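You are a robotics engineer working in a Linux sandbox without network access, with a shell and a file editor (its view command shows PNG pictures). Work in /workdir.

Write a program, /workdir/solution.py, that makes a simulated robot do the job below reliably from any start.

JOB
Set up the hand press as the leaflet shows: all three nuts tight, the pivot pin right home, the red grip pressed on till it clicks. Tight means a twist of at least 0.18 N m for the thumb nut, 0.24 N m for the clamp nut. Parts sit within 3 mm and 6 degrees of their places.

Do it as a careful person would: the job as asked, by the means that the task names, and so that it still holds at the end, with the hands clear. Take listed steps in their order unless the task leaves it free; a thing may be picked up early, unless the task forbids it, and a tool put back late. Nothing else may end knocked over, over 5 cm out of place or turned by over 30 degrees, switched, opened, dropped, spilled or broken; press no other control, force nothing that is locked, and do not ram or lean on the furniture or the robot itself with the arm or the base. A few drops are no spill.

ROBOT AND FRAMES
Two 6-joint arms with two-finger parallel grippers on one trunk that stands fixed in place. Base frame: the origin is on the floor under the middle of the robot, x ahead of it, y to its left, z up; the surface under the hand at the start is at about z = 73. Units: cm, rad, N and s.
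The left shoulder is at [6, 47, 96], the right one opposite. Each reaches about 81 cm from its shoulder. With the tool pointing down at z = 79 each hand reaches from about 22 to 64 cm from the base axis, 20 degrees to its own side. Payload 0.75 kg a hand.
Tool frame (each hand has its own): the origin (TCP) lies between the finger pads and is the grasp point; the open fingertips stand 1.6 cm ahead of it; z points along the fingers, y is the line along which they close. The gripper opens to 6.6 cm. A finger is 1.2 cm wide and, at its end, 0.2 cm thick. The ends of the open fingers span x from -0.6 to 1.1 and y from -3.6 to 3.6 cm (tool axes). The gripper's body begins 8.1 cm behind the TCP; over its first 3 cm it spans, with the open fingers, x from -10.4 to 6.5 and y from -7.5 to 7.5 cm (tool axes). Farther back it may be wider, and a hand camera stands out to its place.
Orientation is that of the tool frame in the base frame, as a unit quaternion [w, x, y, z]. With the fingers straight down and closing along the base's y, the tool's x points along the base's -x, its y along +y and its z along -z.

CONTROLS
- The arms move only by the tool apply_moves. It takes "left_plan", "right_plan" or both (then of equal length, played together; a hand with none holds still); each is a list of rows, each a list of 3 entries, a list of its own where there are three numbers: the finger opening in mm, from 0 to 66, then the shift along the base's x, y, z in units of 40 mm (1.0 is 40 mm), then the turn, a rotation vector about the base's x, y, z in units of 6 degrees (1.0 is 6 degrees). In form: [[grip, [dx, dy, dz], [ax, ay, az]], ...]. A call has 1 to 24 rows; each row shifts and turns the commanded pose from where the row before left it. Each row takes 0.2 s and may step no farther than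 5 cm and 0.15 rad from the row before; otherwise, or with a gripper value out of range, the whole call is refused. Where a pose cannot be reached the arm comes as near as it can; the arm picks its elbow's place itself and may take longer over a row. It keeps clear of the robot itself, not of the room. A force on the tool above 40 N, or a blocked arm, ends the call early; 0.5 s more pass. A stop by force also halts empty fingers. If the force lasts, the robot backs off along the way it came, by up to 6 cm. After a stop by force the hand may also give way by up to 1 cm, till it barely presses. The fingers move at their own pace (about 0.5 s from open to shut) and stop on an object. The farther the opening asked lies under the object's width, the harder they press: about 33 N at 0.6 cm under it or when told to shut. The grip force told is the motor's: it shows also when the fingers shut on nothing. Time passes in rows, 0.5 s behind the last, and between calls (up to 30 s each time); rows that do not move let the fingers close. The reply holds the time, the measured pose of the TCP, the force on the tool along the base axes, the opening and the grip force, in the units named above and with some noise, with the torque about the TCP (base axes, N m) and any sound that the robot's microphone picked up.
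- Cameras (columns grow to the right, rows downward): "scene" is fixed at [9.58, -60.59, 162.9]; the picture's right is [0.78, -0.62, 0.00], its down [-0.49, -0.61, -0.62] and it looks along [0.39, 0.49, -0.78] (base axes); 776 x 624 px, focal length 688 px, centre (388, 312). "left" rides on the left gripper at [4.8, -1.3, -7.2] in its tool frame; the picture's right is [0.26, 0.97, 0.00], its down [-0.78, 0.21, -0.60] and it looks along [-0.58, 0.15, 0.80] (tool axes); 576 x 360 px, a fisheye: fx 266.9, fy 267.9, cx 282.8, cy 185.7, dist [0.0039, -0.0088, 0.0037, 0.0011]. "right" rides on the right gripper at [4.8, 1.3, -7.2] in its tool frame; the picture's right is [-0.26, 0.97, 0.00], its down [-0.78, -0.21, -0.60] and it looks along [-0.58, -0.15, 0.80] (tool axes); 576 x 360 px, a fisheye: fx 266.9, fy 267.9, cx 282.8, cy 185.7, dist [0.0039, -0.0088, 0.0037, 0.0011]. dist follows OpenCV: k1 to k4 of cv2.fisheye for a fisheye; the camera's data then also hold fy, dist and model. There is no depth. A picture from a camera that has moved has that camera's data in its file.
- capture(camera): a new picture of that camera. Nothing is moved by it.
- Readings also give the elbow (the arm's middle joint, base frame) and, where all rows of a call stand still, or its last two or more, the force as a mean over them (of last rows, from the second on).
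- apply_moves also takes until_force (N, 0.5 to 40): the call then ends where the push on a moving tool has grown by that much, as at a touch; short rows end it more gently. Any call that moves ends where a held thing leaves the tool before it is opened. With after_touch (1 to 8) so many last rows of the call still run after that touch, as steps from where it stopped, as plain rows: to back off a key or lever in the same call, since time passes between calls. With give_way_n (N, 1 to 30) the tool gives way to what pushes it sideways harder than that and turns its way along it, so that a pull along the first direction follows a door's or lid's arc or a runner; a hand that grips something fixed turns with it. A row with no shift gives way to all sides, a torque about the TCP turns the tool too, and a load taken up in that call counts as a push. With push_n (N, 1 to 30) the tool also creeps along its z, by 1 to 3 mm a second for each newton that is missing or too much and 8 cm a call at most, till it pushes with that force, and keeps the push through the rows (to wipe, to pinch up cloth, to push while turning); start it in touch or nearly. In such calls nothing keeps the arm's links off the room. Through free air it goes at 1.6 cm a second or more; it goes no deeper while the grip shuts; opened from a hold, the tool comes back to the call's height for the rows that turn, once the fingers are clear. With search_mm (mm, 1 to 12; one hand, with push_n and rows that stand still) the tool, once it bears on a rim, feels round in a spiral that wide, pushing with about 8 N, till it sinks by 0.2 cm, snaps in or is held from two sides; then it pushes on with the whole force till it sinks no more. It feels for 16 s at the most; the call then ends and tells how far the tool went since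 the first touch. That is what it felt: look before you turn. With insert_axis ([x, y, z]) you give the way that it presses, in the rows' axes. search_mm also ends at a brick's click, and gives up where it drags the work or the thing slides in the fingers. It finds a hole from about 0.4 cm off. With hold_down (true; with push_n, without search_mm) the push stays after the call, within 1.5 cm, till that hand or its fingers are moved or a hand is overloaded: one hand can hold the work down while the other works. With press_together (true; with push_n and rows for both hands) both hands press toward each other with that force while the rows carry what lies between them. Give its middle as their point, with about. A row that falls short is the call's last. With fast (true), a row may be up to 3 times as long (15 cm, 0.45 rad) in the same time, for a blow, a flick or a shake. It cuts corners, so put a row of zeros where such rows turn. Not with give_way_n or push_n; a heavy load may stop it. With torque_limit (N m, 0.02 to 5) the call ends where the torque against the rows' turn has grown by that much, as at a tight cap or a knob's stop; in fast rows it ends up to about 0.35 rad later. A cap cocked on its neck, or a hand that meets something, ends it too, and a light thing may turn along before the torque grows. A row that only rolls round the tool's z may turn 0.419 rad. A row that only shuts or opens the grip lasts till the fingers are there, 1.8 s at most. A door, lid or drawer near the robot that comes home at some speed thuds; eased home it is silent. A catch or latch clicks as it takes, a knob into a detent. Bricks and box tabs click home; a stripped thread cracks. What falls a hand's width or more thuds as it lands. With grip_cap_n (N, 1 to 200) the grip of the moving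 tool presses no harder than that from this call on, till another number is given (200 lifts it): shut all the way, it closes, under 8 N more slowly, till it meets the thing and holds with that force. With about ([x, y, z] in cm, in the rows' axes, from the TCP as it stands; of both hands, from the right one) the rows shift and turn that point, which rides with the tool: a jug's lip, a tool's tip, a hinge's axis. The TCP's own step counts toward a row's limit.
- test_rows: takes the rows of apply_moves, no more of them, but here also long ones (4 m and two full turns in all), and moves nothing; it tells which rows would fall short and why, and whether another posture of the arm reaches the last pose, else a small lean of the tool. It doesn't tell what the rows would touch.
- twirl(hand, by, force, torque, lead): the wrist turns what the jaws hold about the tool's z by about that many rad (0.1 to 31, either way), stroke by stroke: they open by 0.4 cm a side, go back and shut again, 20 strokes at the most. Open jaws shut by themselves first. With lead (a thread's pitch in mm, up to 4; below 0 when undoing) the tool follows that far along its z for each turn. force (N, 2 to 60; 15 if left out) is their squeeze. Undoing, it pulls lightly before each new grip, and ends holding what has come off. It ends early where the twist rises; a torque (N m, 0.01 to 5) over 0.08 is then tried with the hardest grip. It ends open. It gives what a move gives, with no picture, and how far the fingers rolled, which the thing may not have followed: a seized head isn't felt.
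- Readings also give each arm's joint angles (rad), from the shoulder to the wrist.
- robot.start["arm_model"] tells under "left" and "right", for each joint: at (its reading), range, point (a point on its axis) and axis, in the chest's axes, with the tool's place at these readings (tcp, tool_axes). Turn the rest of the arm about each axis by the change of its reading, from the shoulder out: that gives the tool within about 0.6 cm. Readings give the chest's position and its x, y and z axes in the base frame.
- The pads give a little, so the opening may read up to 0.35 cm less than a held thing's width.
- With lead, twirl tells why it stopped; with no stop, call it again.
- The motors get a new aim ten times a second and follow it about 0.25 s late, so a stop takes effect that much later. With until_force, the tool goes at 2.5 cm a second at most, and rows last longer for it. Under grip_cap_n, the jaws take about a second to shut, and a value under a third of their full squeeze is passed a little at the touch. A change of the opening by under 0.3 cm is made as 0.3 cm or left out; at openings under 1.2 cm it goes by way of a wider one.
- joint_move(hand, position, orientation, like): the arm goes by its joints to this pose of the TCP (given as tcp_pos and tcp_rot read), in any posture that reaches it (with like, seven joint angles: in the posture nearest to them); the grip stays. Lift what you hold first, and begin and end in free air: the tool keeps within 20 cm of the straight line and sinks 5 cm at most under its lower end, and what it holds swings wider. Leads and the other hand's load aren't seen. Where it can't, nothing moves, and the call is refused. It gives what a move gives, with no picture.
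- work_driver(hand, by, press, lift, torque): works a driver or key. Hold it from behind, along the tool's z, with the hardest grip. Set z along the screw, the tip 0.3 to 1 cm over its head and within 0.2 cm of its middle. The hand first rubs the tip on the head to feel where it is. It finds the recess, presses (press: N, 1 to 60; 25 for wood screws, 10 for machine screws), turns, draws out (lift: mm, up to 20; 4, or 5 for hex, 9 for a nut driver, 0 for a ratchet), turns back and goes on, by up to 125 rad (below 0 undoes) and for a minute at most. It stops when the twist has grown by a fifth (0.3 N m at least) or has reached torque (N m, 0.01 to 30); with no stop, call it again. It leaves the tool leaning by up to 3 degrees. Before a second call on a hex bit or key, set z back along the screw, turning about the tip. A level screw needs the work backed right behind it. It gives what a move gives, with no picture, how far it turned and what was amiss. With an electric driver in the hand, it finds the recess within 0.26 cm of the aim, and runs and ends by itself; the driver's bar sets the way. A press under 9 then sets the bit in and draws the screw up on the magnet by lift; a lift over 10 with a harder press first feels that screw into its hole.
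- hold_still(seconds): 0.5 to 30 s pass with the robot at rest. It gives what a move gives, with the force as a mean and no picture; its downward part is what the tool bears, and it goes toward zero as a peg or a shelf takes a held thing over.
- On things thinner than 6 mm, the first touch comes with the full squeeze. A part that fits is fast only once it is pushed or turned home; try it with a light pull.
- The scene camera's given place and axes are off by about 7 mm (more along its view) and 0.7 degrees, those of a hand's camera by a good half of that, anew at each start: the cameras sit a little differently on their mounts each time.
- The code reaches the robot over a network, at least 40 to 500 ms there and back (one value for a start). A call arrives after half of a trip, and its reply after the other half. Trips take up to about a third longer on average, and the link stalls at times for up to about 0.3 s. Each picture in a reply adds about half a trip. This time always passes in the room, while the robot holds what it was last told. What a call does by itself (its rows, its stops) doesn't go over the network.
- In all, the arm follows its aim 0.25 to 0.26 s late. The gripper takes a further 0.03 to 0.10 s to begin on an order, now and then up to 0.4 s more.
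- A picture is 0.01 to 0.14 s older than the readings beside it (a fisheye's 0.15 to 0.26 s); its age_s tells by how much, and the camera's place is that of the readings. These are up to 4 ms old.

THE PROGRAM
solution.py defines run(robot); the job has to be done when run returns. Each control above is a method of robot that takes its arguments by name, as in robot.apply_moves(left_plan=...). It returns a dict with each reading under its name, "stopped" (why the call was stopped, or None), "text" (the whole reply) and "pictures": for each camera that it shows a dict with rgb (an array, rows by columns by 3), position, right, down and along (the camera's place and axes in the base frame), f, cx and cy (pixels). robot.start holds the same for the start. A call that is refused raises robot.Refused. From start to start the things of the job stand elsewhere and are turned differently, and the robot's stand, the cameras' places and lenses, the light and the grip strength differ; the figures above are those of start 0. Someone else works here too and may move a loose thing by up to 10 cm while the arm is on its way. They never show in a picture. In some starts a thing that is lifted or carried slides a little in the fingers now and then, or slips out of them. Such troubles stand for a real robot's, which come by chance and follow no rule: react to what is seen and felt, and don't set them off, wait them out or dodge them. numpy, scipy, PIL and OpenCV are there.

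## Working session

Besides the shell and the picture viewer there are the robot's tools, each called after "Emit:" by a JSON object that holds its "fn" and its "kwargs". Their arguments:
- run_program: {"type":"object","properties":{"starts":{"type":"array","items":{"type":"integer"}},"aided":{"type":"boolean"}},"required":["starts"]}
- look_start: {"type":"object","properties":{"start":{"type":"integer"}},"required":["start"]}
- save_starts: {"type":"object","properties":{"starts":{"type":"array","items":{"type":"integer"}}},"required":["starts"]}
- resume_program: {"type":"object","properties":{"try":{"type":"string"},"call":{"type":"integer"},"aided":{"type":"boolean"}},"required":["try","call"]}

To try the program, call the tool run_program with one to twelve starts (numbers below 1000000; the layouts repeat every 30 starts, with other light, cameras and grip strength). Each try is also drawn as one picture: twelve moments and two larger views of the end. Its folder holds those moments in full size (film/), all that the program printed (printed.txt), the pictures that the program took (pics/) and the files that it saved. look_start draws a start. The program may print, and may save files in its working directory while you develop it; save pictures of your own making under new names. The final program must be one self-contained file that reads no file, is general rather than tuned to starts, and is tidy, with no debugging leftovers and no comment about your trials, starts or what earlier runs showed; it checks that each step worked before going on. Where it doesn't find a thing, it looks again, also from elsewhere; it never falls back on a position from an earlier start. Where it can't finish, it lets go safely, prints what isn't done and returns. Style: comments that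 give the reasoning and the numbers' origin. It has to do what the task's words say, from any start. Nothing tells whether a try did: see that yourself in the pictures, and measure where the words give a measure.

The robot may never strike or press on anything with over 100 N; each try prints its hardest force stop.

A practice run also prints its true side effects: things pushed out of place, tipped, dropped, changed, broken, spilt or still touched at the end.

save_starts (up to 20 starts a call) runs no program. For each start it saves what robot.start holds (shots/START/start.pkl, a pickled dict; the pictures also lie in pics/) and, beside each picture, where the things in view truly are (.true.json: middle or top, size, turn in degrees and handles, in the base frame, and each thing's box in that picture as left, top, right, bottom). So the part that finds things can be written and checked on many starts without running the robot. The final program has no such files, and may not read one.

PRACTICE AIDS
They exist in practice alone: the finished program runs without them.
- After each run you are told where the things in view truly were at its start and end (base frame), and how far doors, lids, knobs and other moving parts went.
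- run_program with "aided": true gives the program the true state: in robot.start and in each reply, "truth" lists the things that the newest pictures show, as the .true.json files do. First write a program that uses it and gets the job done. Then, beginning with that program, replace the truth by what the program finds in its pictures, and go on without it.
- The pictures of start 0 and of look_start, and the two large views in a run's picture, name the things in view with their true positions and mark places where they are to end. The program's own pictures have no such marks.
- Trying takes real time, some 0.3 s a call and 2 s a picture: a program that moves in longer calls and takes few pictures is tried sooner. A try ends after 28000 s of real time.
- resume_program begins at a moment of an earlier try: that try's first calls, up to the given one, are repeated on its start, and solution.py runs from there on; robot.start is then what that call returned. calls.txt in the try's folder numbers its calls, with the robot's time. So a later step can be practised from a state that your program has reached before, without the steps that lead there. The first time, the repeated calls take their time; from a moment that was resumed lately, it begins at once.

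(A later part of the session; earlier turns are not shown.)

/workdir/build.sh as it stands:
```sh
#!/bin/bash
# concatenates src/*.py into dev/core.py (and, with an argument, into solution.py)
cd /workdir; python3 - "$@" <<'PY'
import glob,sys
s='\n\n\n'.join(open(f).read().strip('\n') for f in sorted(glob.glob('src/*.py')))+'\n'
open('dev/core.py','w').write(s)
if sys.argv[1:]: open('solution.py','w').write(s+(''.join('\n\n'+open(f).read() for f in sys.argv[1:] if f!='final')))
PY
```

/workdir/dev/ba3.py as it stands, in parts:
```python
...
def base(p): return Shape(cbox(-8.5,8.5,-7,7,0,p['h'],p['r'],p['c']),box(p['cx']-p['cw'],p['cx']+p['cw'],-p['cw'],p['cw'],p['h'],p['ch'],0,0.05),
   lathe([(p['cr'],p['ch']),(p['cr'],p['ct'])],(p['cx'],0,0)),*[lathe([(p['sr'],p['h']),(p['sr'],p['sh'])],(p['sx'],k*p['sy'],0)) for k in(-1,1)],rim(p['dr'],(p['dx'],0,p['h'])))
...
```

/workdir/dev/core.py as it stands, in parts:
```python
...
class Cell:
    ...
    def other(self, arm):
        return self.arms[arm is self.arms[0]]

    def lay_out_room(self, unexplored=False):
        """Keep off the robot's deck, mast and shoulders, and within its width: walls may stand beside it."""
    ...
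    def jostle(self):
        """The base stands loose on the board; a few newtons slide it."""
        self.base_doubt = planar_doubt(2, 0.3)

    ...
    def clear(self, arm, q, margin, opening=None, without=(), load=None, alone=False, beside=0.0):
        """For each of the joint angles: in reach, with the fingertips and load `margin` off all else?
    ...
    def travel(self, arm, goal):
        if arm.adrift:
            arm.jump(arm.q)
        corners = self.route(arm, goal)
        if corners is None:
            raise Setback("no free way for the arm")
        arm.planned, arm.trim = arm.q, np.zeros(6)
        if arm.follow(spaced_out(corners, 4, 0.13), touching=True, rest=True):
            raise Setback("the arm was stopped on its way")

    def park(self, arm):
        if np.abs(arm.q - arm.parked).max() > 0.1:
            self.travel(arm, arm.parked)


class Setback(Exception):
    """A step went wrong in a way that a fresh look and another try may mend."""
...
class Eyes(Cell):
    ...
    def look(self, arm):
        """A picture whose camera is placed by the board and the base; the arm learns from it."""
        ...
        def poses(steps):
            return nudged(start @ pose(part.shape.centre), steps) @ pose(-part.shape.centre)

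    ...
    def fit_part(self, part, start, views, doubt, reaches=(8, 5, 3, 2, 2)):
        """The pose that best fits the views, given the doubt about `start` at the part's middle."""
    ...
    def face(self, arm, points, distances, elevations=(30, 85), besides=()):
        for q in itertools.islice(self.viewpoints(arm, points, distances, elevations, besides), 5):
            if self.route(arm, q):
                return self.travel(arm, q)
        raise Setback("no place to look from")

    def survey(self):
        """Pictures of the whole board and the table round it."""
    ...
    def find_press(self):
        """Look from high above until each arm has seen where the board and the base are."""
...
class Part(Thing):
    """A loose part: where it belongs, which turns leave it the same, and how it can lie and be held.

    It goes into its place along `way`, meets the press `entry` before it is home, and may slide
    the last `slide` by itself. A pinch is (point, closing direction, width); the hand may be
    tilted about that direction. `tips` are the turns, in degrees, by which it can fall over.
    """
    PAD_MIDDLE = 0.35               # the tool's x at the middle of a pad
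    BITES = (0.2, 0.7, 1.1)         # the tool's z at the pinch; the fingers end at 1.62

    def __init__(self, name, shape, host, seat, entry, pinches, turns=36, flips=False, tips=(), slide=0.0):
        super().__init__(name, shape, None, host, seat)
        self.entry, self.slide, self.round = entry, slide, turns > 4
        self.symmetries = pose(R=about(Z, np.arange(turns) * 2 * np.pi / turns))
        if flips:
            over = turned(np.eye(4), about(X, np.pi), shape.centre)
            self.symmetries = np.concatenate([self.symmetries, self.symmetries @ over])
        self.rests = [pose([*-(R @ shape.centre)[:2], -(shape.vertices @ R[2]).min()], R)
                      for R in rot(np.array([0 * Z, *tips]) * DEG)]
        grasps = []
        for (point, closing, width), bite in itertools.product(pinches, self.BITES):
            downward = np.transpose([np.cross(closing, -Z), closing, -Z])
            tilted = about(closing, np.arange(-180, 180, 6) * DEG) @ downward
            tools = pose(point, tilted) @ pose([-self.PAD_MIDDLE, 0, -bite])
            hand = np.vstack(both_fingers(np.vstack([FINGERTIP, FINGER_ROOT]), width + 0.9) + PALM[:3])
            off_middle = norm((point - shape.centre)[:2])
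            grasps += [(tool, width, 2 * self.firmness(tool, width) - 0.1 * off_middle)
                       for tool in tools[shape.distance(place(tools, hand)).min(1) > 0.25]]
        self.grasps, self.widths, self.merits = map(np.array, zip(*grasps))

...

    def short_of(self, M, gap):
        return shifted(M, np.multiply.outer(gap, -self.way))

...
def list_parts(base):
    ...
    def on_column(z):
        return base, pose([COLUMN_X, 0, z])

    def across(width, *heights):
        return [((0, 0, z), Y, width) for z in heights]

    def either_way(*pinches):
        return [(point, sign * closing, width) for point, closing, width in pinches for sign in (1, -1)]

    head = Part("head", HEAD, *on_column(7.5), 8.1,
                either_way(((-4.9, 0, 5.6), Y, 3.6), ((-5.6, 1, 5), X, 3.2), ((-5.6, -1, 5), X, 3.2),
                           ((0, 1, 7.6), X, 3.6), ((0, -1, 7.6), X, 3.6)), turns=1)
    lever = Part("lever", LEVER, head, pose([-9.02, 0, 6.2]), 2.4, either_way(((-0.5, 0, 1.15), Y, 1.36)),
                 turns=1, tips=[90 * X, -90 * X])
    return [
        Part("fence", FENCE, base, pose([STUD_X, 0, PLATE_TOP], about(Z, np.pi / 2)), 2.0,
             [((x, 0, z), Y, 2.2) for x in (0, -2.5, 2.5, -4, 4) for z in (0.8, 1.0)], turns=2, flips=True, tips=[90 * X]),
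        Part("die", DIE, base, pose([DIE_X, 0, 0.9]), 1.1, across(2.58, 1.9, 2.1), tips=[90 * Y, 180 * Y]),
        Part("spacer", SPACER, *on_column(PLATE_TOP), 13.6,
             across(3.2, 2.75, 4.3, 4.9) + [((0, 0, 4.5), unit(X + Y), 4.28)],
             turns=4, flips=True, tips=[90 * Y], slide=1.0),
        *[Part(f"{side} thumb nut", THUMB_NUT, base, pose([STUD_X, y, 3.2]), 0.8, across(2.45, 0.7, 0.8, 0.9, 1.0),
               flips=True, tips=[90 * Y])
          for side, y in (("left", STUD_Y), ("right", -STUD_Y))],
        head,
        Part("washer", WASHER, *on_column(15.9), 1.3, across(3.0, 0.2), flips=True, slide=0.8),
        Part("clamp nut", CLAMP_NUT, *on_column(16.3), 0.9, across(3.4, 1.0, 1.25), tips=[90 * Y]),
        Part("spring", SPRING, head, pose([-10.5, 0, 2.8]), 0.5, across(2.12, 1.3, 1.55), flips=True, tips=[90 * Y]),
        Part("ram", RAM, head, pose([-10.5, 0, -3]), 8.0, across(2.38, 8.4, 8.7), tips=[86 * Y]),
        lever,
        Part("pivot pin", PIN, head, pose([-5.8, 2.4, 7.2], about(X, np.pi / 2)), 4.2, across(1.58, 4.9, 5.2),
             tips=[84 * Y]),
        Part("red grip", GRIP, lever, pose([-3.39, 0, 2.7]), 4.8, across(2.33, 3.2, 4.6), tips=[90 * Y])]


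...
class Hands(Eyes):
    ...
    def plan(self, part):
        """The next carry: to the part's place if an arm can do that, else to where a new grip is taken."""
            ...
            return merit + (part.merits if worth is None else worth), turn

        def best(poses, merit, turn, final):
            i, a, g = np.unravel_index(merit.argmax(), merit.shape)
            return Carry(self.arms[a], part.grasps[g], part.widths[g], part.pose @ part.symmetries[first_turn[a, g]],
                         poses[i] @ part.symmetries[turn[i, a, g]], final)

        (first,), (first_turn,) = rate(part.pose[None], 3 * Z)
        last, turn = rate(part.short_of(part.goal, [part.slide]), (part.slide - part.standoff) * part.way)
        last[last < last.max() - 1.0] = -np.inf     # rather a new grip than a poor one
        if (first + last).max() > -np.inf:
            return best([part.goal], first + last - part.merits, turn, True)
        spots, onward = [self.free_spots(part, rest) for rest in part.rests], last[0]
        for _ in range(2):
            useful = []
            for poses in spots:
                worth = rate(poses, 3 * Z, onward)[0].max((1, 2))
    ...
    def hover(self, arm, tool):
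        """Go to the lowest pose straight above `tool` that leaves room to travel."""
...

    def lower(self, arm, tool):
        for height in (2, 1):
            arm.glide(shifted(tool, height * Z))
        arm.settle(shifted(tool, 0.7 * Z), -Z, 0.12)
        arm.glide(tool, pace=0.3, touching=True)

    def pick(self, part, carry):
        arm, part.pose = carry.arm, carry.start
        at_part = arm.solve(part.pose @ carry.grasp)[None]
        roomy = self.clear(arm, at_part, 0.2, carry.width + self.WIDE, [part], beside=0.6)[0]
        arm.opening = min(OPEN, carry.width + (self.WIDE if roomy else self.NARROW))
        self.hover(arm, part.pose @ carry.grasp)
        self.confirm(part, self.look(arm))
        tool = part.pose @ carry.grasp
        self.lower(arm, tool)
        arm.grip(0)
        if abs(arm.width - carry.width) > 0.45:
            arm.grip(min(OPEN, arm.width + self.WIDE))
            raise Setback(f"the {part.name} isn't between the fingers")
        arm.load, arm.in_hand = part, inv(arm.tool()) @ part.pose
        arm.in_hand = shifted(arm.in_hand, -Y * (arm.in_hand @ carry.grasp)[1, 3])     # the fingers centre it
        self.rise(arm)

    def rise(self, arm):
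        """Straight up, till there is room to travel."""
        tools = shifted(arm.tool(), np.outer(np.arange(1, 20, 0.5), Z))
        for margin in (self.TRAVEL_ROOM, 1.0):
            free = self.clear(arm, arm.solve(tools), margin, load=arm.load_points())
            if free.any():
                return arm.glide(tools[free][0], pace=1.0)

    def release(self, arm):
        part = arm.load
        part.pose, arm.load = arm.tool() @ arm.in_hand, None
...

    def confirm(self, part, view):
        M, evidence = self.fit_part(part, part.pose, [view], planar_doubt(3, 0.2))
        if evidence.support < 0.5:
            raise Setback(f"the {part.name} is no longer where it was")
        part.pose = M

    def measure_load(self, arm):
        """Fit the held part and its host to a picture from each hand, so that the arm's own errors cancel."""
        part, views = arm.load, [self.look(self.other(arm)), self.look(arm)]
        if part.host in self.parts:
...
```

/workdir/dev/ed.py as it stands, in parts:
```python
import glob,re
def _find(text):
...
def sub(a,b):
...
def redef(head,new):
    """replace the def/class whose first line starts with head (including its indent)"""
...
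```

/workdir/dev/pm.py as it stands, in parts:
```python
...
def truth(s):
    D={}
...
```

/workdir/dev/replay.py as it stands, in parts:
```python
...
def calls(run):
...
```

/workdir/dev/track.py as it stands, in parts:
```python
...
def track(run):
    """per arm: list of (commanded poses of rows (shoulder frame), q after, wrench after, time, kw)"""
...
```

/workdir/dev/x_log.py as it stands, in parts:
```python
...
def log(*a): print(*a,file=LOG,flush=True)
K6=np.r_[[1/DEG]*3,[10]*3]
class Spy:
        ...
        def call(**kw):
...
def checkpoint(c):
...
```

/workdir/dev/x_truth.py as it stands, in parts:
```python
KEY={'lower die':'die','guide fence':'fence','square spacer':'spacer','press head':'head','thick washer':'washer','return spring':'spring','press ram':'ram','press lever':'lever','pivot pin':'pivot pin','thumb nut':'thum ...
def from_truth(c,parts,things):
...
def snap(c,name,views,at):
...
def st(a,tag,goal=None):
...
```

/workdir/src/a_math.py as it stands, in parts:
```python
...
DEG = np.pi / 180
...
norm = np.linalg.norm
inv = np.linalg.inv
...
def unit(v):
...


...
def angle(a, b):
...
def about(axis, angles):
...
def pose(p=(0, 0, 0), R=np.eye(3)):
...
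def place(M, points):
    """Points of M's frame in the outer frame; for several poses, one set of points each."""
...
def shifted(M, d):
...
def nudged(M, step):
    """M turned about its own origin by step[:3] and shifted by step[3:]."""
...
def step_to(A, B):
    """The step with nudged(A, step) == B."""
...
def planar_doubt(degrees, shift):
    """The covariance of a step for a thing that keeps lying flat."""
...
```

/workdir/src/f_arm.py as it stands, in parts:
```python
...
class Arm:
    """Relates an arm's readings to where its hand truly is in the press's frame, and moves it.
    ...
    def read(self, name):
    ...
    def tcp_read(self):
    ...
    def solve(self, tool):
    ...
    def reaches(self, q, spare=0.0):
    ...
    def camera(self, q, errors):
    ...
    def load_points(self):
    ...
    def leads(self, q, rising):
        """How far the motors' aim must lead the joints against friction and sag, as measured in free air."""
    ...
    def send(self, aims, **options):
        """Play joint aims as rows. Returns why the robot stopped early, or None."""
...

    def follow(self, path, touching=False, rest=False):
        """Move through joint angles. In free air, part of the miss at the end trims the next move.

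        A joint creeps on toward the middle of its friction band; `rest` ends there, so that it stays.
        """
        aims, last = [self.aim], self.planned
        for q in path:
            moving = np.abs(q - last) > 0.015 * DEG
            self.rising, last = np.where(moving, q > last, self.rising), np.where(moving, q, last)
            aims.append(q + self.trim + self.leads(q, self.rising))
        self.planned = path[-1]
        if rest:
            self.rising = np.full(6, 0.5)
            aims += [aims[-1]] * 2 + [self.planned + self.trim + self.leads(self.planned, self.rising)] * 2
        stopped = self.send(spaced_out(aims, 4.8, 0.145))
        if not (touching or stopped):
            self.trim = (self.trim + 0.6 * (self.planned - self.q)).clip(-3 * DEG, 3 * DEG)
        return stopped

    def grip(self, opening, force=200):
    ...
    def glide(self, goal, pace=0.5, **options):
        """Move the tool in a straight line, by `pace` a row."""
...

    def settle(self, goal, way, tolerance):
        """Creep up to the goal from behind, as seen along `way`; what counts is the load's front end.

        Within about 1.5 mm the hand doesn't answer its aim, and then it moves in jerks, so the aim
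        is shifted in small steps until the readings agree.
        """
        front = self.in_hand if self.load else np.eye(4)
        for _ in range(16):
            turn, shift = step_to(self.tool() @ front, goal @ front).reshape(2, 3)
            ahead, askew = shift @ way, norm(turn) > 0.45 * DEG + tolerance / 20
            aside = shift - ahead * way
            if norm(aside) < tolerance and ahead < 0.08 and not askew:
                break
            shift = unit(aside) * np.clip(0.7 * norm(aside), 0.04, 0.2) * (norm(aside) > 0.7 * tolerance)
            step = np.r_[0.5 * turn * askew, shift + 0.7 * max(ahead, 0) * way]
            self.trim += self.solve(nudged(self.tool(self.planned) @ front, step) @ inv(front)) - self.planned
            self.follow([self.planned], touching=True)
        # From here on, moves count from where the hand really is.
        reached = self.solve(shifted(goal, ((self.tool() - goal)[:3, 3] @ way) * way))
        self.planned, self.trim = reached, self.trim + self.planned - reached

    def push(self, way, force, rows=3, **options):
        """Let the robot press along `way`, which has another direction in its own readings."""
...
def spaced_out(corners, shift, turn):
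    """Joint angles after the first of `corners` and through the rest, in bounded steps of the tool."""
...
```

View /workdir/tmp/a.jpg

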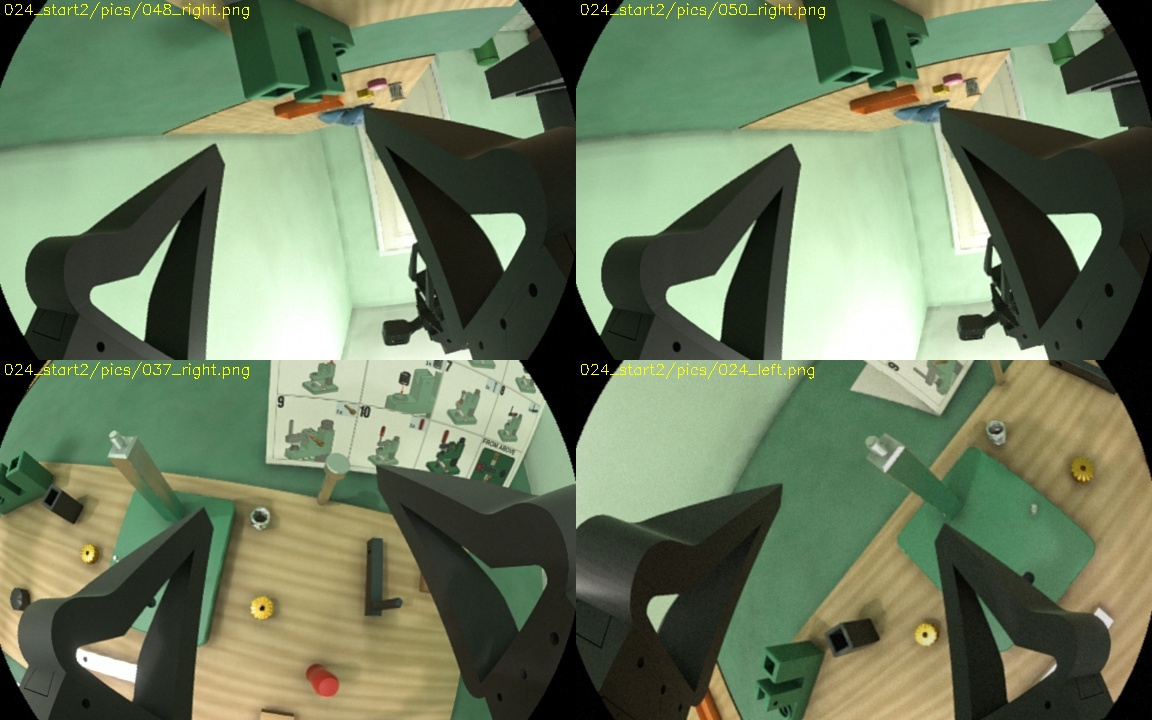

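```bash
cd /workdir && cat dev/track.py | head -40; ./py - <<'E'
from replay import *
import itertools
aim=None;p0=None
for n,(name,kw,o) in enumerate(calls('024_start4')):
    if (50<=n<=69 or 98<=n<=117) and 'left_plan' in kw:
        d=sum(np.r_[np.array(r[1])*40,np.array(r[2])*6] for r in kw['left_plan'])
        p=np.array(o['left_tcp_pos'])*10
        if n in(50,51,98,99) : p0=p;aim=np.zeros(6)
        else: aim=aim+d
        print(n,len(kw['left_plan']),'%.1f'%o['time_s'],'aim',aim[:3].round(1),'pos',(p-p0).round(1))
E
```

```text
from replay import *
def track(run):
    """per arm: list of (commanded poses of rows (shoulder frame), q after, wrench after, time, kw)"""
    out={'left':[],'right':[]};cmd={}
    for i,(n,kw,o) in enumerate(calls(run)):
        for s in out:
            S=inv(pose([6,47 if s=='left' else -47,96]))
            if n=='joint_move' and kw['hand']==s: cmd[s]=S@pose(kw['position'],Rotation.from_quat(np.roll(kw['orientation'],-1)).as_matrix());rows=[cmd[s]]
            elif n=='apply_moves' and s+'_plan' in kw:
                rows=[cmd[s]]
                for g,d,r in kw[s+'_plan']: rows.append(nudged(rows[-1],np.r_[np.array(r)*6*DEG,np.array(d)*4]))
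                cmd[s]=rows[-1]
            else: continue
            M=S@pose(o[s+'_tcp_pos'],Rotation.from_quat(np.roll(o[s+'_tcp_rot'],-1)).as_matrix())
            if o['stopped']: cmd[s]=M
            q=inverse(M);J=jacobian(forward,q);tau=-J.T@np.r_[o[s+'_ft_torque'],np.array(o[s+'_wrist_force'])/100]
            out[s].append(dict(i=i,rows=np.array(rows),q=q,M=M,tau=tau,t=o['time_s'],kw=kw,aim=inverse(cmd[s]),F=np.array(o[s+'_wrist_force'])))
    return out
def plot(series,name='/workdir/tmp/a.jpg',n=3,line=False):
    I=[]
    for title,sets in series:
        im=np.full((400,600,3),255,np.uint8);A=np.vstack([np.c_[x,y] for x,y in sets]);lo,hi=A.min(0),A.max(0)+1e-9
        f=lambda P:((P-lo)/(hi-lo)*[540,-350]+[50,375]).astype(int)
        for k in range(2):
            st=10**np.floor(np.log10((hi-lo)[k]/2.5));st*=(1 if (hi-lo)[k]/st<10 else 2)
            for v in np.arange(np.ceil(lo[k]/st),hi[k]/st)*st:
                a,b=lo.copy(),hi.copy();a[k]=b[k]=v;cv2.line(im,f(a),f(b),(225,)*3);cv2.putText(im,'%g'%round(v,4),f(a)+([0,15] if k==0 else [-45,0]),0,.4,(0,0,0))
        for (x,y),col in zip(sets,itertools.cycle([(255,0,0),(0,0,255),(0,150,0),(200,0,200),(0,150,200),(0,0,0)])):
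            P=f(np.c_[x,y])
            for p in P: cv2.circle(im,p,2,col,-1)
            if line: cv2.polylines(im,[P],False,col)
        cv2.putText(im,title,(60,15),0,.5,(0,0,0));I.append(im)
    sheet(I,n,name)
51 6 103.9 aim [0. 0. 0.] pos [0. 0. 0.]
52 1 104.7 aim [ 0.8 -0.1 -1. ] pos [-0.2 -0.1 -2.8]
53 1 105.5 aim [ 1.1  0.1 -1.3] pos [ 0.  -0.3 -3.5]
54 1 106.3 aim [ 1.4  0.4 -1.3] pos [ 0.  -0.3 -3.7]
55 1 107.1 aim [ 1.6  0.8 -1.3] pos [ 0.  -0.3 -4. ]
56 1 108.0 aim [ 1.8  1.1 -1.3] pos [-0.2 -0.3 -4. ]
57 1 108.8 aim [ 2.1  1.4 -1.3] pos [-0.2 -0.4 -4.2]
58 1 109.6 aim [ 2.4  1.7 -1.3] pos [-0.1 -0.3 -4.5]
59 1 110.4 aim [ 2.8  2.1 -1.3] pos [ 1.6 -0.1 -3.3]
60 1 111.2 aim [ 2.3  2.3 -1.4] pos [ 1.1  0.5 -5.5]
61 1 112.0 aim [ 1.9  2.1 -1.4] pos [ 1.   0.6 -5.9]
62 1 113.0 aim [ 1.7  1.8 -1.4] pos [ 0.9  1.2 -6.5]
63 1 113.8 aim [ 1.5  1.2 -1.4] pos [ 0.8  1.1 -6.6]
64 1 114.6 aim [ 1.3  0.6 -1.4] pos [ 0.8  1.  -6.6]
65 1 115.4 aim [ 1.2  0.2 -1.4] pos [ 0.7  0.9 -6.7]
66 1 116.2 aim [ 1.2 -0.3 -1.4] pos [ 0.7  0.8 -6.7]
67 1 117.0 aim [ 1.1 -0.7 -1.4] pos [ 0.6  0.7 -6.7]
68 3 118.2 aim [ 1.2 -0.6 -4.5] pos [ 0.7  0.6 -7.3]
69 2 119.2 aim [ 1.2 -0.6 -6.9] pos [ 0.8  0.4 -8.7]
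99 7 177.7 aim [0. 0. 0.] pos [0. 0. 0.]
100 1 178.5 aim [-0.8 -0.9  2. ] pos [-0.1  0.1 -0.4]
101 1 179.3 aim [-1.  -1.7  1.7] pos [-0.1  0.1 -0.6]
102 1 180.1 aim [-1.2 -2.3  1.6] pos [-0.2  0.  -0.8]
103 1 180.9 aim [-1.4 -2.9  1.6] pos [ 0.   0.3 -2.4]
104 1 181.8 aim [-1.8 -3.6  1.3] pos [ 0.2 -0.6 -1.6]
105 1 182.6 aim [-2.4 -3.5  1.3] pos [ 0.1 -0.6 -2. ]
106 1 183.4 aim [-3.  -3.5  1.3] pos [-1.1 -1.3 -2.7]
107 1 184.2 aim [-2.6 -3.   1.3] pos [-1.2 -1.3 -3. ]
108 1 185.0 aim [-2.2 -2.6  1.3] pos [-1.1 -1.2 -3.2]
109 1 185.8 aim [-1.8 -2.2  1.3] pos [-1.5 -0.8 -4.8]
110 1 186.6 aim [-1.1 -2.   1.4] pos [-1.6 -0.8 -5.1]
111 1 187.4 aim [-0.2 -1.9  1.4] pos [-1.5 -0.8 -5.3]
112 1 188.3 aim [ 0.5 -1.8  1.4] pos [-1.1 -1.  -5.4]
113 1 189.1 aim [ 1.  -1.5  1.4] pos [-1.  -1.  -5.5]
114 1 189.9 aim [ 1.4 -1.2  1.4] pos [-0.7 -1.  -5.6]
115 1 190.7 aim [ 1.6 -0.8  1.4] pos [-0.6 -1.  -5.6]
116 2 191.7 aim [ 1.7 -0.8 -0.7] pos [-0.8 -0.9 -5.8]
117 2 192.7 aim [ 1.7 -0.9 -3.2] pos [-0.7 -1.2 -6. ]
```

```bash
cd /workdir && grep TEXT runs/024_start4/log.txt | head -5; ./py - <<'E'
from track import *
T=track('024_start4')['left']
for d in T:
    if 66<=d['i']<=79 or 115<=d['i']<=131: print(d['i'],len(d['rows'])-1,'q',(d['q']/DEG).round(0),'aim-q',((d['aim']-d['q'])/DEG).round(2),'d',((d['rows'][-1]-d['M'])[:3,3]*10).round(1),d['F'])
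E
```

```text
66 1 q [-52.  49.  56.  53.  52. -79.] aim-q [-0.22 -0.89 -0.84  0.39  0.3   0.36] d [ 1.  -3.5 16.4] [-7.2 11.2 -1.9]
67 1 q [-52.  49.  56.  53.  52. -79.] aim-q [-0.24 -0.82 -0.97  0.36  0.35  0.42] d [ 1.  -3.8 16.4] [-7.6 11.3 -0.7]
68 3 q [-52.  49.  56.  53.  52. -79.] aim-q [-0.22 -0.62 -0.94  0.34  0.31  0.43] d [ 1.  -3.7 13.9] [-5.6  8.2  0.3]
69 2 q [-52.  50.  56.  53.  52. -79.] aim-q [-0.19 -0.71 -0.56  0.5  -0.03  0.22] d [ 1.  -3.4 12.8] [-3.6  4.3  0.8]
72 3 q [-52.  50.  56.  54.  52. -80.] aim-q [-0.12 -0.36 -0.26  0.62 -0.41 -0.4 ] d [ 1.1 -3.1  7.4] [-3.3  1.9  4.5]
73 7 q [-52.  52.  57.  56.  51. -83.] aim-q [-0.15 -0.39 -0.2   0.81 -0.37 -0.43] d [ 1.1 -3.3  7.6] [-4.4  2.7  5.5]
74 7 q [-52.  54.  57.  57.  49. -85.] aim-q [-0.22 -0.61 -0.22  1.13 -0.18 -0.64] d [ 1.4 -3.7 10.8] [-6.4  6.8  4.3]
75 7 q [-52.  56.  57.  59.  49. -88.] aim-q [-0.16 -1.    0.01  1.13 -0.47 -0.65] d [ 1.9 -4.4 13.7] [-8.3 10.7  2.7]
76 7 q [-52.  58.  57.  60.  48. -90.] aim-q [-0.14 -0.5  -0.62  1.18 -0.71 -0.93] d [ 3.2 -6.6 12.1] [-16.   17.1   6.8]
77 7 q [-52.  60.  56.  62.  48. -91.] aim-q [-0.15 -0.32 -0.43  1.64 -0.86 -1.59] d [ 3.1 -6.5  9.6] [-15.6  15.8   8.8]
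78 5 q [-52.  61.  56.  63.  47. -93.] aim-q [-0.19 -0.39 -0.61  1.38 -0.49 -1.35] d [ 3.  -6.5 11. ] [-16.2  16.1   9.3]
79 2 q [-52.  61.  56.  62.  47. -93.] aim-q [-0.19 -0.33 -0.76  1.8  -0.48 -1.49] d [ 4.  -6.9 12.1] [-5.2  7.8  0.6]
115 1 q [-57.  40.  69.  62.  54.  90.] aim-q [ 0.17 -1.78  0.05  1.27 -0.39 -0.32] d [ 3.3 -0.1 21.6] [-4.6  4.7 -4. ]
116 2 q [-57.  40.  70.  62.  54.  90.] aim-q [ 0.16 -1.53 -0.02  1.39 -0.34 -0.48] d [ 3.6 -0.2 19.7] [-5.9  3.5 -2.7]
117 2 q [-57.  40.  69.  62.  54.  90.] aim-q [ 0.17 -1.42  0.24  1.65 -0.5  -0.9 ] d [ 3.5  0.1 17.4] [-3.4  2.4 -1.1]
118 8 q [-57.  40.  68.  61.  55.  92.] aim-q [-0.05 -3.98 -0.26  0.98 -0.13 -0.03] d [ 1.3 -1.  46.4] [  2.8  -3.8 -11.3]
121 2 q [-57.  40.  69.  62.  54.  91.] aim-q [-0.23 -3.05  0.36  1.39 -0.44 -0.45] d [-0.3 -2.3 33.4] [  7.3 -11.1  -4.6]
122 1 q [-57.  40.  70.  63.  54.  90.] aim-q [-0.26 -3.58  0.37  1.41 -0.33 -0.42] d [-0.6 -2.1 39. ] [  8.7 -14.   -5.6]
123 3 q [-57.  40.  70.  63.  54.  89.] aim-q [-0.23 -3.27  0.2   1.54 -0.35 -0.43] d [ 0.3 -2.5 37. ] [  8.3 -12.1  -6.3]
124 2 q [-57.  40.  70.  63.  54.  89.] aim-q [-0.25 -3.03  0.11  1.64 -0.22 -0.67] d [ 0.5 -2.6 35.3] [ 4.2 -5.9 -7.6]
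126 3 q [-57.  40.  71.  64.  53.  88.] aim-q [-0.23 -2.29  0.31  1.82 -0.41 -0.84] d [ 0.5 -2.7 26.5] [ 3.8 -6.3 -3.5]
127 7 q [-57.  40.  71.  66.  53.  85.] aim-q [-0.17 -1.01  0.26  1.65 -0.77 -1.07] d [ 0.7 -3.9 12.8] [-2.9  1.   2.6]
128 7 q [-57.  42.  72.  68.  52.  82.] aim-q [-0.17 -0.91  0.21  1.86 -0.82 -1.41] d [ 1.  -4.7 12.3] [-4.5  2.2  2.2]
129 7 q [-57.  44.  73.  69.  51.  80.] aim-q [-0.18 -0.41  0.07  2.09 -0.89 -1.92] d [ 1.3 -5.6  8.3] [-10.1   8.    6.3]
130 3 q [-57.  45.  73.  70.  51.  78.] aim-q [-0.12 -0.96 -0.01  1.59 -0.84 -1.09] d [ 1.6 -5.7 13.4] [-6.8  7.9  1. ]
131 2 q [-57.  45.  73.  70.  51.  78.] aim-q [-0.08 -1.05  0.05  1.95 -0.97 -0.98] d [ 2.3 -5.9 14.7] [0.3 0.6 0.1]
```

```bash
cd /workdir
./py - <<'E'
from ed import *
redef('    def follow(self, path','''
    def follow(self, path, rest=False):
        """Move through joint angles. Returns why the robot stopped early, or None.

        A joint creeps on toward the middle of its friction band; `rest` ends there, so that it stays.
        """
        aims, last = [self.aim], self.planned
        for q in path:
            moving = np.abs(q - last) > 0.015 * DEG
            self.rising, last = np.where(moving, q > last, self.rising), np.where(moving, q, last)
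            aims.append(q + self.trim + self.leads(q, self.rising))
        self.planned = path[-1]
        if rest:
            self.rising = np.full(6, 0.5)
            aims += [aims[-1]] * 2 + [self.planned + self.trim + self.leads(self.planned, self.rising)] * 2
        return self.send(spaced_out(aims, 4.8, 0.145))
''')
redef('    def settle(self','''
    def steer(self, goal, way, tolerance):
        """Trim the aim toward the line that leads to the goal along `way`. True if the hand is on it.

        Within about 1.5 mm the hand doesn't answer its aim, and then it moves in jerks, so the
        trim changes in small steps. What counts is the load's front end.
        """
        front = self.in_hand if self.load else np.eye(4)
        turn, shift = step_to(self.tool() @ front, goal @ front).reshape(2, 3)
        aside, askew = shift - (shift @ way) * way, norm(turn) > 0.45 * DEG + tolerance / 12
        shift = unit(aside) * np.clip(0.7 * norm(aside), 0.04, 0.3) * (norm(aside) > 0.6 * tolerance)
        step = np.r_[0.5 * turn * askew, shift * [1, 1, 2]]     # the band is much the widest in height
        self.trim += self.solve(nudged(self.tool(self.planned) @ front, step) @ inv(front)) - self.planned
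        return norm(aside) < tolerance and not askew

    def feed(self, goal, way, mouth, tolerance):
        """Go on along `way`, step by step. Returns how far short of the goal the hand got stuck.

        From `mouth` short of the goal the hand may touch, and by then it has to be on the line.
        """
        left, aimed = [(goal - self.tool(q))[:3, 3] @ way for q in (self.q, self.planned)]
        progress, pauses = (left, aimed), 0
        # Half a centimetre of aim beyond a touch is 5 to 13 N; friction alone can take up 2.5 cm.
        while left > 0.06 and pauses < 16 and progress[1] - aimed < 0.5 and left - aimed < 2.5:
            if left < mouth - 0.15 or self.steer(goal, way, tolerance * (1 + pauses / 16)) or left > mouth + 0.45:
                aimed -= min(np.clip(0.5 * abs(left - mouth), 0.2, 0.8), max(left, 0.12))
            else:
                pauses += 1
            if self.glide(shifted(goal, -aimed * way), pace=0.41):
                raise Setback("the hand met something")
            left = (goal - self.tool())[:3, 3] @ way
            if left < progress[0] - 0.08 or left > mouth + 0.15:
                progress = left, aimed
        return left
''')
sub("spaced_out(corners, 4, 0.13), touching=True, rest=True)","spaced_out(corners, 4, 0.13), rest=True)")
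redef('    def lower(self','')
sub('''        tool = part.pose @ carry.grasp
        self.lower(arm, tool)
''','''        arm.feed(part.pose @ carry.grasp, -Z, 0.8, 0.12)
''')
redef('    def rise(self','''
    def rise(self, arm):
        """Straight up, till there is room to travel."""
        tools = shifted(arm.tool(), np.outer(np.arange(1, 20, 0.5), Z))
        for margin in (self.TRAVEL_ROOM, 1.0):
            free = self.clear(arm, arm.solve(tools), margin, load=arm.load_points())
            if free.any():
                return arm.withdraw(tools[free][0], Z)
''')
sub('''    def steer(self''','''    def withdraw(self, goal, way):
        """Glide to the goal, and on along `way` by as much as friction has held the hand back."""
        for _ in range(3):
            self.glide(goal if _ == 0 else shifted(self.tool(self.planned), lag * way), pace=1.0)
            lag = (goal - self.tool())[:3, 3] @ way
            if lag < 0.4:
                break

    def steer(self''')
sub('''        for _ in range(3):
            self.glide(goal if _ == 0 else shifted(self.tool(self.planned), lag * way), pace=1.0)
            lag = (goal - self.tool())[:3, 3] @ way
            if lag < 0.4:
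                break
''','''        self.glide(goal, pace=1.0)
        for _ in range(2):
            lag = (goal - self.tool())[:3, 3] @ way
            if lag > 0.4:
                self.glide(shifted(self.tool(self.planned), min(lag, 1.5) * way), pace=1.0)
''')
redef('    def confirm(self','''
    def confirm(self, part, view):
        """A last check that nobody has moved the part, if the camera faces it."""
        M, evidence = self.fit_part(part, part.pose, [view], planar_doubt(3, 0.2))
        if evidence.expected > 15:
            if evidence.support < 0.45:
                raise Setback(f"the {part.name} is no longer where it was")
            part.pose = M
''')
E
cat > src/k_fit.py <<'E'
# ---------------------------------------------------------------- fitting the parts

class Fitter(Hands):
    def set_down(self, part, carry):
        arm = carry.arm
        tool = carry.end @ inv(arm.in_hand)
        self.hover(arm, tool)
        arm.feed(shifted(tool, -0.3 * Z), -Z, 0.5, 0.15)
        self.release(arm)
        part.pose = carry.end
        self.rise(arm)

    def tool_at(self, arm, gap):
        """The tool's pose with its load `gap` short of home."""
        return arm.load.short_of(gap) @ inv(arm.in_hand)

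    def watch(self, arm, gap):
        """Bring the other hand's camera to where it sees the load from the side."""
        focus = place(arm.load.short_of(gap), arm.load.shape.points)
        self.face(self.other(arm), focus, (15, 26), (20, 60), [arm.camera(arm.q, arm.errors)])

    def enter(self, arm, depth):
        """Line the load up with its place and get it started, by `depth`."""
        part = arm.load
        self.hover(arm, self.tool_at(arm, part.standoff))
        self.watch(arm, part.entry + 0.5)
        for attempt in range(5):
            arm.glide(self.tool_at(arm, part.standoff), rest=True)
            self.measure_load(arm)
            goal = self.tool_at(arm, part.entry - depth)
            self.jostle()
            if arm.feed(goal, part.way, depth, 0.6 * part.play) > 0.4 * depth and attempt:
                arm.push(part.way, 3, search_mm=3)
            if (goal - arm.tool())[:3, 3] @ part.way <= 0.4 * depth:
                return
            arm.withdraw(self.tool_at(arm, part.standoff + 0.5), -part.way)
        raise Setback(f"the {part.name} won't go in")

    def stroke(self, arm, part, M, grasps, merits=0.0):
        """The longest clockwise sweep round a nut at M: the grasp's number and the nut's poses."""
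        turns = M @ pose(R=about(Z, np.arange(0, -360, -6) * DEG))
        q = arm.solve((turns[:, None] @ grasps).reshape(-1, 4, 4))
        good = arm.reaches(q, 3 * DEG) & (q[:, 2] > 42 * DEG)
        good[good] = self.clear(arm, q[good], 0.2, part.widths[0] + self.NARROW, [part], alone=True, beside=0.6)
        q, good = q.reshape(len(turns), -1, 6), good.reshape(len(turns), -1)
        good &= np.roll(good, 1, 0) & (np.abs(q - np.roll(q, 1, 0)).max(2) < 20 * DEG)
        runs = np.zeros(good.shape, int)
        for i in np.arange(2 * len(turns)) % len(turns):
            runs[i] = np.minimum(runs[i - 1] + 1, 22) * good[i]
        end, grasp = np.unravel_index((np.log(runs + 0.1) + merits).argmax(), runs.shape)
        return grasp, turns[np.arange(end - runs[end, grasp], end + 1)]
E
./py - <<'E'
from ed import *
redef('    def short_of(self','''
    def short_of(self, gap):
        return shifted(self.goal, np.multiply.outer(gap, -self.way))
''')
sub("part.short_of(part.goal, [part.slide])","part.short_of([part.slide])")
sub("host, seat, entry, pinches, turns","host, seat, entry, play, pinches, turns")
sub("self.entry, self.slide, self.round = entry, slide, turns > 4","self.entry, self.play, self.slide, self.round = entry, play, slide, turns > 4")
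sub("*on_column(7.5), 8.1,","*on_column(7.5), 8.1, 0.07,")
sub("6.2]), 2.4,","6.2]), 2.4, 0.08,")
sub("np.pi / 2)), 2.0,","np.pi / 2)), 2.0, 0.06,")
sub("0.9]), 1.1,","0.9]), 1.1, 0.06,")
sub("13.6,","13.6, 0.08,")
sub("3.2]), 0.8,","3.2]), 0.8, 0.06,")
sub("15.9), 1.3,","15.9), 1.3, 0.05,")
sub("16.3), 0.9,","16.3), 0.9, 0.06,")
sub("2.8]), 0.5,","2.8]), 0.5, 0.1,")
sub("-3]), 8.0,","-3]), 8.0, 0.15,")
sub("np.pi / 2)), 4.2,","np.pi / 2)), 4.2, 0.2,")
sub("2.7]), 4.8,","2.7]), 4.8, 0.1,")
sub("""    It goes into its place along `way`, meets the press `entry` before it is home, and may slide
    the last `slide` by itself.""","""    It goes into its place along `way`, meets the press `entry` before it is home, with `play` to
    each side, and may slide the last `slide` by itself.""")
sub('''     # the fingers centre it
''','''     # the fingers centre it
        if carry.final:     # of the part's like turns, name the one that will lie as its goal does
            arm.in_hand = arm.in_hand @ inv(carry.end) @ part.goal
''')
E
cat > dev/x_all.py <<'E'
def wrap(cls,name,after):
    f=getattr(cls,name)
    def g(self,*a,**k):
        n=self.robot.n;pre={x.side:x.in_hand for x in getattr(self,'arms',[])};r=f(self,*a,**k);after(self,r,n,pre,*a,**k);return r
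    setattr(cls,name,g)
def _m(c,r,n,pre,a):
    views,e=r;p=a.load;snap(c,p.name,views,place(p.pose,p.shape.centre))
    log(c.robot.n,'measured',[v.support for v in views],e.support,step_to(pre[a.side],a.in_hand)*K6,'host',step_to(p.host.goal if p.host.host else np.eye(4),p.host.pose)[2:5]*K6[2:5])
wrap(Hands,'measure_load',_m)
def _s(a,r,n,pre,goal,way,mouth,tol):
    f=a.in_hand if a.load else np.eye(4)
    if a.load or a.robot.n-n>10 or r>.1: log(a.robot.n,'feed',a.robot.n-n,'calls',(step_to(goal@f,a.tool()@f)*K6).round(1),'J3 %.0f'%(a.q[2]/DEG),'F',a.read('wrist_force'))
wrap(Arm,'feed',_s)
def fetch(c,p):
    for k in range(6):
        t=time.process_time();carry=c.plan(p)
        a=carry.arm;log('=====',p.name,a.side,carry.final,carry.width,'tilt %.0f'%(angle((carry.end@carry.grasp)[:3,2],-Z)/DEG),'cpu',time.process_time()-t)
        c.park(c.other(a))
        try: c.pick(p,carry);st(a,'picked')
        except Setback as e:
            log('SETBACK',e);c.rise(a);c.look(a);c.park(a);c.look(a)
            from_truth(c,c.parts,[t for t in c.robot.truth.values() if t['name']=='press work board' or KEY.get(t['name']) and p.name.endswith(KEY[t['name']]) and t['foot_top_z'][0]<75.5]);continue
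        if carry.final: return carry
        c.set_down(p,carry)
    raise Setback('fetch')
def begin(robot):
    c=Fitter(Spy(robot));c.find_press();V=c.survey()
    P=from_truth(c,c.parts,list(c.robot.truth.values()));c.ground=c.lay_out_room()
    return c,P
def tr(c,p):
    t=min([t for t in c.robot.last_truth if KEY.get(t['name']) and p.name.endswith(KEY[t['name']])] or [None],key=lambda t:t and norm(t['centre']-c.o-p.goal[:3,3]))
    b=c.robot.truth['press base',False]
    if t: log('TRUE',p.name,t['centre']-c.o-place(p.goal,p.shape.centre),np.array(t['foot_top_z'])-73.9,t['yaw'],t['tilt'],'base',b['centre']-c.o,b['yaw'],b['tilt'])
def done(c,p,a):
    c.release(a);p.pose=p.goal;p.fitted=True;c.rise(a);c.look(a);tr(c,p);checkpoint(c)
def plain(c,p,depth=.4,over=.2):
    a=fetch(c,p).arm
    c.enter(a,depth);c.park(c.other(a))
    a.feed(c.tool_at(a,p.slide-over),p.way,p.entry-p.slide+over,.1)
    done(c,p,a)
def tq(c,a,p,tag):
    T=[t for t in c.robot.last_truth if t['name'] in('press base','press head')]+[min([t for t in c.robot.last_truth if p.name.endswith(t['name'])],key=lambda t:norm(t['centre']-c.o-p.goal[:3,3]))]
    log(c.robot.n,tag,'t6 %.2f'%(a.tcp_read()[:3,2]@a.read('ft_torque')),'Tz',a.read('ft_torque')[2],'Fz',a.read('wrist_force')[2],'w',a.width,'off',(step_to(a.tool(a.planned),a.tool())[3:]*10).round(1),[t['yaw'] for t in T],np.round(T[-1]['centre']-c.o,1))
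    return T[-1]['foot_top_z'][0]-73.9-p.goal[2,3]
def nut(c,p):
    a=fetch(c,p).arm
    _,T=c.stroke(a,p,p.goal,inv(a.in_hand)[None]);log('first stroke',len(T))
    a.in_hand=a.in_hand@inv(T[0])@p.goal;T=inv(T[0])@T
    c.enter(a,.2);c.measure_load(a);log('seen',step_to(p.goal,p.pose)*K6);c.park(c.other(a))
    h=(p.pose-p.goal)[2,3];tq(c,a,p,'on');T=p.goal@T
    a.follow(a.solve(shifted(T@inv(a.in_hand),Z*(h-.15))));tq(c,a,p,'first')
    c.release(a);c.rise(a)
    v=c.look(a);snap(c,'released',[v],p.goal[:3,3]);checkpoint(c)
    return a,h
def run_down(c,p,a,h,until):
    g,T=c.stroke(a,p,p.goal,p.grasps,.5*p.merits);G=p.grasps[g];log('strokes',len(T),'tilt',angle(G[:3,2],-Z)/DEG,G[:3,3],a.solve(T[[0,-1]]@G)/DEG)
    a.opening=p.widths[0]+1.1;c.hover(a,shifted(T[0]@G,h*Z))
    for k in range(60):
        a.feed(shifted(T[0]@G,h*Z),-Z,0,.1);a.grip(0)
        a.follow(a.solve(shifted(T@G,Z*h)));h=tq(c,a,p,'turn%d'%k)
        a.grip(p.widths[0]+1.1)
        if h<until: break
        a.follow(a.solve(shifted(T[::-1]@G,Z*(h+.5))))
    p.pose=shifted(p.goal,h*Z);c.rise(a);c.jostle();c.look(a);log('base',step_to(np.eye(4),c.base.pose)*K6);checkpoint(c)
E
cat > dev/x_nut.py <<'E'
def run(robot):
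    c,P=begin(robot)
    try:
        if c.o[0]>50: plain(c,P['die'])
        for n in('spacer','head'): plain(c,P[n])
        if c.o[0]<50:
            plain(c,P['washer'])
            p=P['clamp nut'];a,h=nut(c,p);run_down(c,p,a,h,.12)
        else:
            for n in('spring','ram','lever'): plain(c,P[n],over=.1 if n in('spring','ram') else .2)
            p=P['pivot pin'];plain(c,p,.8)
            p=P['red grip'];plain(c,p,.5,-.5)
    except Setback as e: log('SETBACK',e)
E
./build.sh dev/x_log.py dev/x_truth.py dev/x_all.py dev/x_nut.py && python3 -c "import solution"
```

```text
(no output)
```

Emit:
{"fn": "run_program", "kwargs": {"starts": [2,4], "aided": true}}

```text
start 2: the program ran to its end; ended at 230 s after 148 calls; force stops 1, the hardest at 40 N; side effects: press head is still touched; picture: runs/025_start2/film.png
truly, at the start (base frame, cm): lower die middle [42.0, -48.9, 74.2], turned 176.0 degrees; guide fence middle [31.4, -4.1, 74.5], turned 97.0 degrees; square spacer middle [49.3, 10.8, 76.6], turned -13.0 degrees; press head middle [50.4, 25.5, 78.2], turned -157.0 degrees; thick washer middle [29.5, 8.5, 74.9], turned -90.0 degrees; return spring middle [52.6, -17.5, 75.0], turned 82.0 degrees; press ram middle [56.7, -24.3, 78.5], turned -79.0 degrees; press lever middle [48.3, -31.8, 77.6], turned -85.0 degrees; pivot pin middle [29.5, -36.1, 75.5], turned -44.0 degrees; thumb nut middle [44.0, 4.1, 74.5], turned 33.0 degrees; thumb nut middle [42.7, -19.7, 74.5], turned -106.0 degrees; clamp nut middle [34.0, 16.8, 74.9], turned -31.0 degrees; lever grip middle [36.4, -27.0, 77.1], turned -139.0 degrees; press base middle [45.5, -7.5, 82.5], turned -90.0 degrees; press work board middle [40.5, -7.5, 75.4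], turned -90.0 degrees
truly, at the end (base frame, cm): lower die middle [42.0, -48.9, 74.2], turned 176.0 degrees; guide fence middle [31.4, -4.1, 74.5], turned 97.0 degrees; square spacer middle [51.0, -7.5, 78.6], turned 0.0 degrees; press head middle [37.3, 8.4, 78.2], turned -32.0 degrees; thick washer middle [29.5, 8.5, 74.9], turned -90.0 degrees; return spring middle [52.6, -17.5, 75.0], turned 82.0 degrees; press ram middle [56.7, -24.3, 78.5], turned -79.0 degrees; press lever middle [48.3, -31.8, 77.6], turned -85.0 degrees; pivot pin middle [29.5, -36.1, 75.5], turned -36.0 degrees; thumb nut middle [44.0, 4.1, 74.5], turned 33.0 degrees; thumb nut middle [42.7, -19.7, 74.5], turned -106.0 degrees; clamp nut middle [34.0, 16.8, 74.9], turned -31.0 degrees; lever grip middle [36.4, -27.0, 77.1], turned -139.0 degrees; press work board middle [40.5, -7.5, 75.4], turned -90.0 degrees; press base middle [45.5, -7.5, 82.5], turned -90.0 degrees; tape measure middle [42.3, 70.8, 74.0], turned 130.0 degrees

start 4: the program ran to its end; ended at 217 s after 153 calls; force stops 0; side effects: none; picture: runs/025_start4/film.png
truly, at the start (base frame, cm): lower die middle [29.1, -30.6, 75.1], turned -149.0 degrees; guide fence middle [31.5, -2.2, 74.5], turned 153.0 degrees; square spacer middle [54.1, 33.1, 76.6], turned 132.0 degrees; press head middle [54.4, 15.8, 78.2], turned -104.0 degrees; thick washer middle [34.5, 18.5, 74.9], turned -90.0 degrees; return spring middle [59.2, -30.1, 75.0], turned 68.0 degrees; press ram middle [50.8, -18.0, 78.5], turned 167.0 degrees; press lever middle [53.3, -21.8, 77.6], turned -85.0 degrees; pivot pin middle [34.5, -26.1, 75.5], turned -44.0 degrees; thumb nut middle [38.5, 13.5, 74.5], turned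 -73.0 degrees; thumb nut middle [40.4, -9.3, 74.5], turned 56.0 degrees; clamp nut middle [36.0, 36.5, 74.9], turned -154.0 degrees; lever grip middle [45.1, -22.3, 77.1], turned 67.0 degrees; press work board middle [45.5, 2.5, 75.4], turned -90.0 degrees; press base middle [50.5, 2.5, 82.5], turned -90.0 degrees
truly, at the end (base frame, cm): lower die middle [45.6, 2.5, 76.0], turned -80.0 degrees; guide fence middle [31.5, -2.2, 74.5], turned 153.0 degrees; square spacer middle [56.1, 2.4, 78.6], turned 180.0 degrees; press head middle [57.0, 12.3, 78.2], turned -94.0 degrees; thick washer middle [34.5, 18.5, 74.9], turned -90.0 degrees; return spring middle [59.2, -30.1, 75.0], turned 68.0 degrees; press ram middle [50.8, -18.0, 78.5], turned 167.0 degrees; press lever middle [53.4, -21.8, 77.6], turned -85.0 degrees; pivot pin middle [34.5, -26.2, 75.5], turned -36.0 degrees; thumb nut middle [38.5, 13.5, 74.5], turned -73.0 degrees; thumb nut middle [40.4, -9.3, 74.5], turned 56.0 degrees; clamp nut middle [36.0, 36.5, 74.9], turned -154.0 degrees; lever grip middle [45.1, -22.3, 77.1], turned 67.0 degrees; press base middle [50.6, 2.5, 82.5], turned -90.0 degrees; press work board middle [45.5, 2.5, 75.4], turned -90.0 degrees; leaflet middle [77.3, -21.8, 86.3], turned -90.0 degrees
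```

```bash
cd /workdir && ./lg runs/025_start2/log.txt; ./lg runs/025_start4/log.txt
```

```text
===== spacer right True 3.2 tilt 60 cpu 0.20
53 feed 15 calls [0.5 -0.4 0.2 0.5 0.2 6.7] J3 55 F [-2.6 -3.2 3.9]
 56 103 picked r err None F [-0.4 0.4 -9.6] w 3.14
61 measured [(0.81), (0.87)] 0.75 [-0.95 -0.25 -0.63 -0.75 0.51 0.37] host [-0.05 -0.04 0.08]
70 feed 9 calls [-0.3 -0.3 -0.2 -0.4 -0.2 0.1] J3 80 F [2.8 0.3 2.5]
89 feed 18 calls [-0.5 0.1 -0.7 -0. -0.5 -2.3] J3 82 F [-11.4 -7.5 3.7]
TRUE spacer [-0. 0. -0.05] [2. 7.5] 0.0 0 base [0. 0. 8.6] -90.0 0
CHECKPOINT 92
===== head left False 3.6 tilt 6 cpu 9.01
108 feed 13 calls [-0.1 -0.2 0.2 -0.3 0.4 -0.1] J3 77 F [2.2 -2. 4.2]
 111 178 picked l err None F [-0.2 -0.2 -12.6] w 3.58
120 feed 8 calls [0. -0.2 -0.3 2.6 -2.4 3.3] J3 89 F [-1.7 2.1 10.9]
===== head right True 3.6 tilt 30 cpu 0.08
SETBACK the head is no longer where it was
===== head right True 3.6 tilt 30 cpu 0.11
143 feed 12 calls [-0.4 0.2 -0.1 -1. -0.6 -1.8] J3 59 F [-2.2 -5.6 3.2]
 147 228 picked r err None F [11.2 18.5 -20.5] w 3.58
 TEXT 148 | @3: the force on the tool passed its limit at 40 N (the readings are from after the stop)
SETBACK the arm was stopped on its way
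===== die right True 2.58 tilt 24 cpu 0.32
47 feed 12 calls [-0.4 0.1 0. 1.1 1.7 0.4] J3 143 F [-2.4 -2.3 5.1]
 49 80 picked r err None F [-0.8 -3. -8.4] w 2.46
54 measured [(0.84), (0.83)] 0.85 [0.94 0.12 -0.46 -0.09 -0.42 -0.66] host [0.03 -0.08 0.03]
62 feed 8 calls [0.1 0.4 -0.2 -0.7 -0.6 -0.3] J3 61 F [-7.4 -10.4 3.2]
68 feed 5 calls [0.4 0.1 -0.1 0.9 0.8 1.7] J3 61 F [-5.3 -8.1 10.3]
TRUE die [0.15 0.14 -0.05] [0.9 3.4] -80.0 0 base [0. 0. 8.6] -90.0 0
CHECKPOINT 71
===== spacer left True 4.28 tilt 42 cpu 0.17
89 feed 15 calls [-0.2 0.2 0.2 -1. -0.8 -0.2] J3 82 F [-9.2 0.8 4.4]
 92 138 picked l err None F [13.2 0.2 -10.5] w 4.26
97 measured [(0.83), (0.83)] 0.77 [0.08 0.49 -0.18 -0.18 -0.41 -0.39] host [0.08 -0.08 -0.12]
108 feed 11 calls [0.4 0.3 0.4 0.3 -0.1 0.5] J3 64 F [-5.8 6.4 4.3]
130 feed 21 calls [0. -0.1 0. 1.3 -1.6 -0.2] J3 68 F [-11.2 9. 3.9]
TRUE spacer [0.01 -0.02 -0.05] [2. 7.5] 180.0 0 base [0.1 0. 8.6] -90.0 0
CHECKPOINT 133
===== head left True 3.6 tilt 60 cpu 0.07
149 feed 13 calls [-0.1 0.5 -0.6 -0.4 -0.1 -0.4] J3 104 F [-6.2 4.3 5.5]
 152 214 picked l err None F [8.3 -7. -16.1] w 3.56
 TEXT 153 @6: the held thing left the tool
SETBACK the arm was stopped on its way
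```

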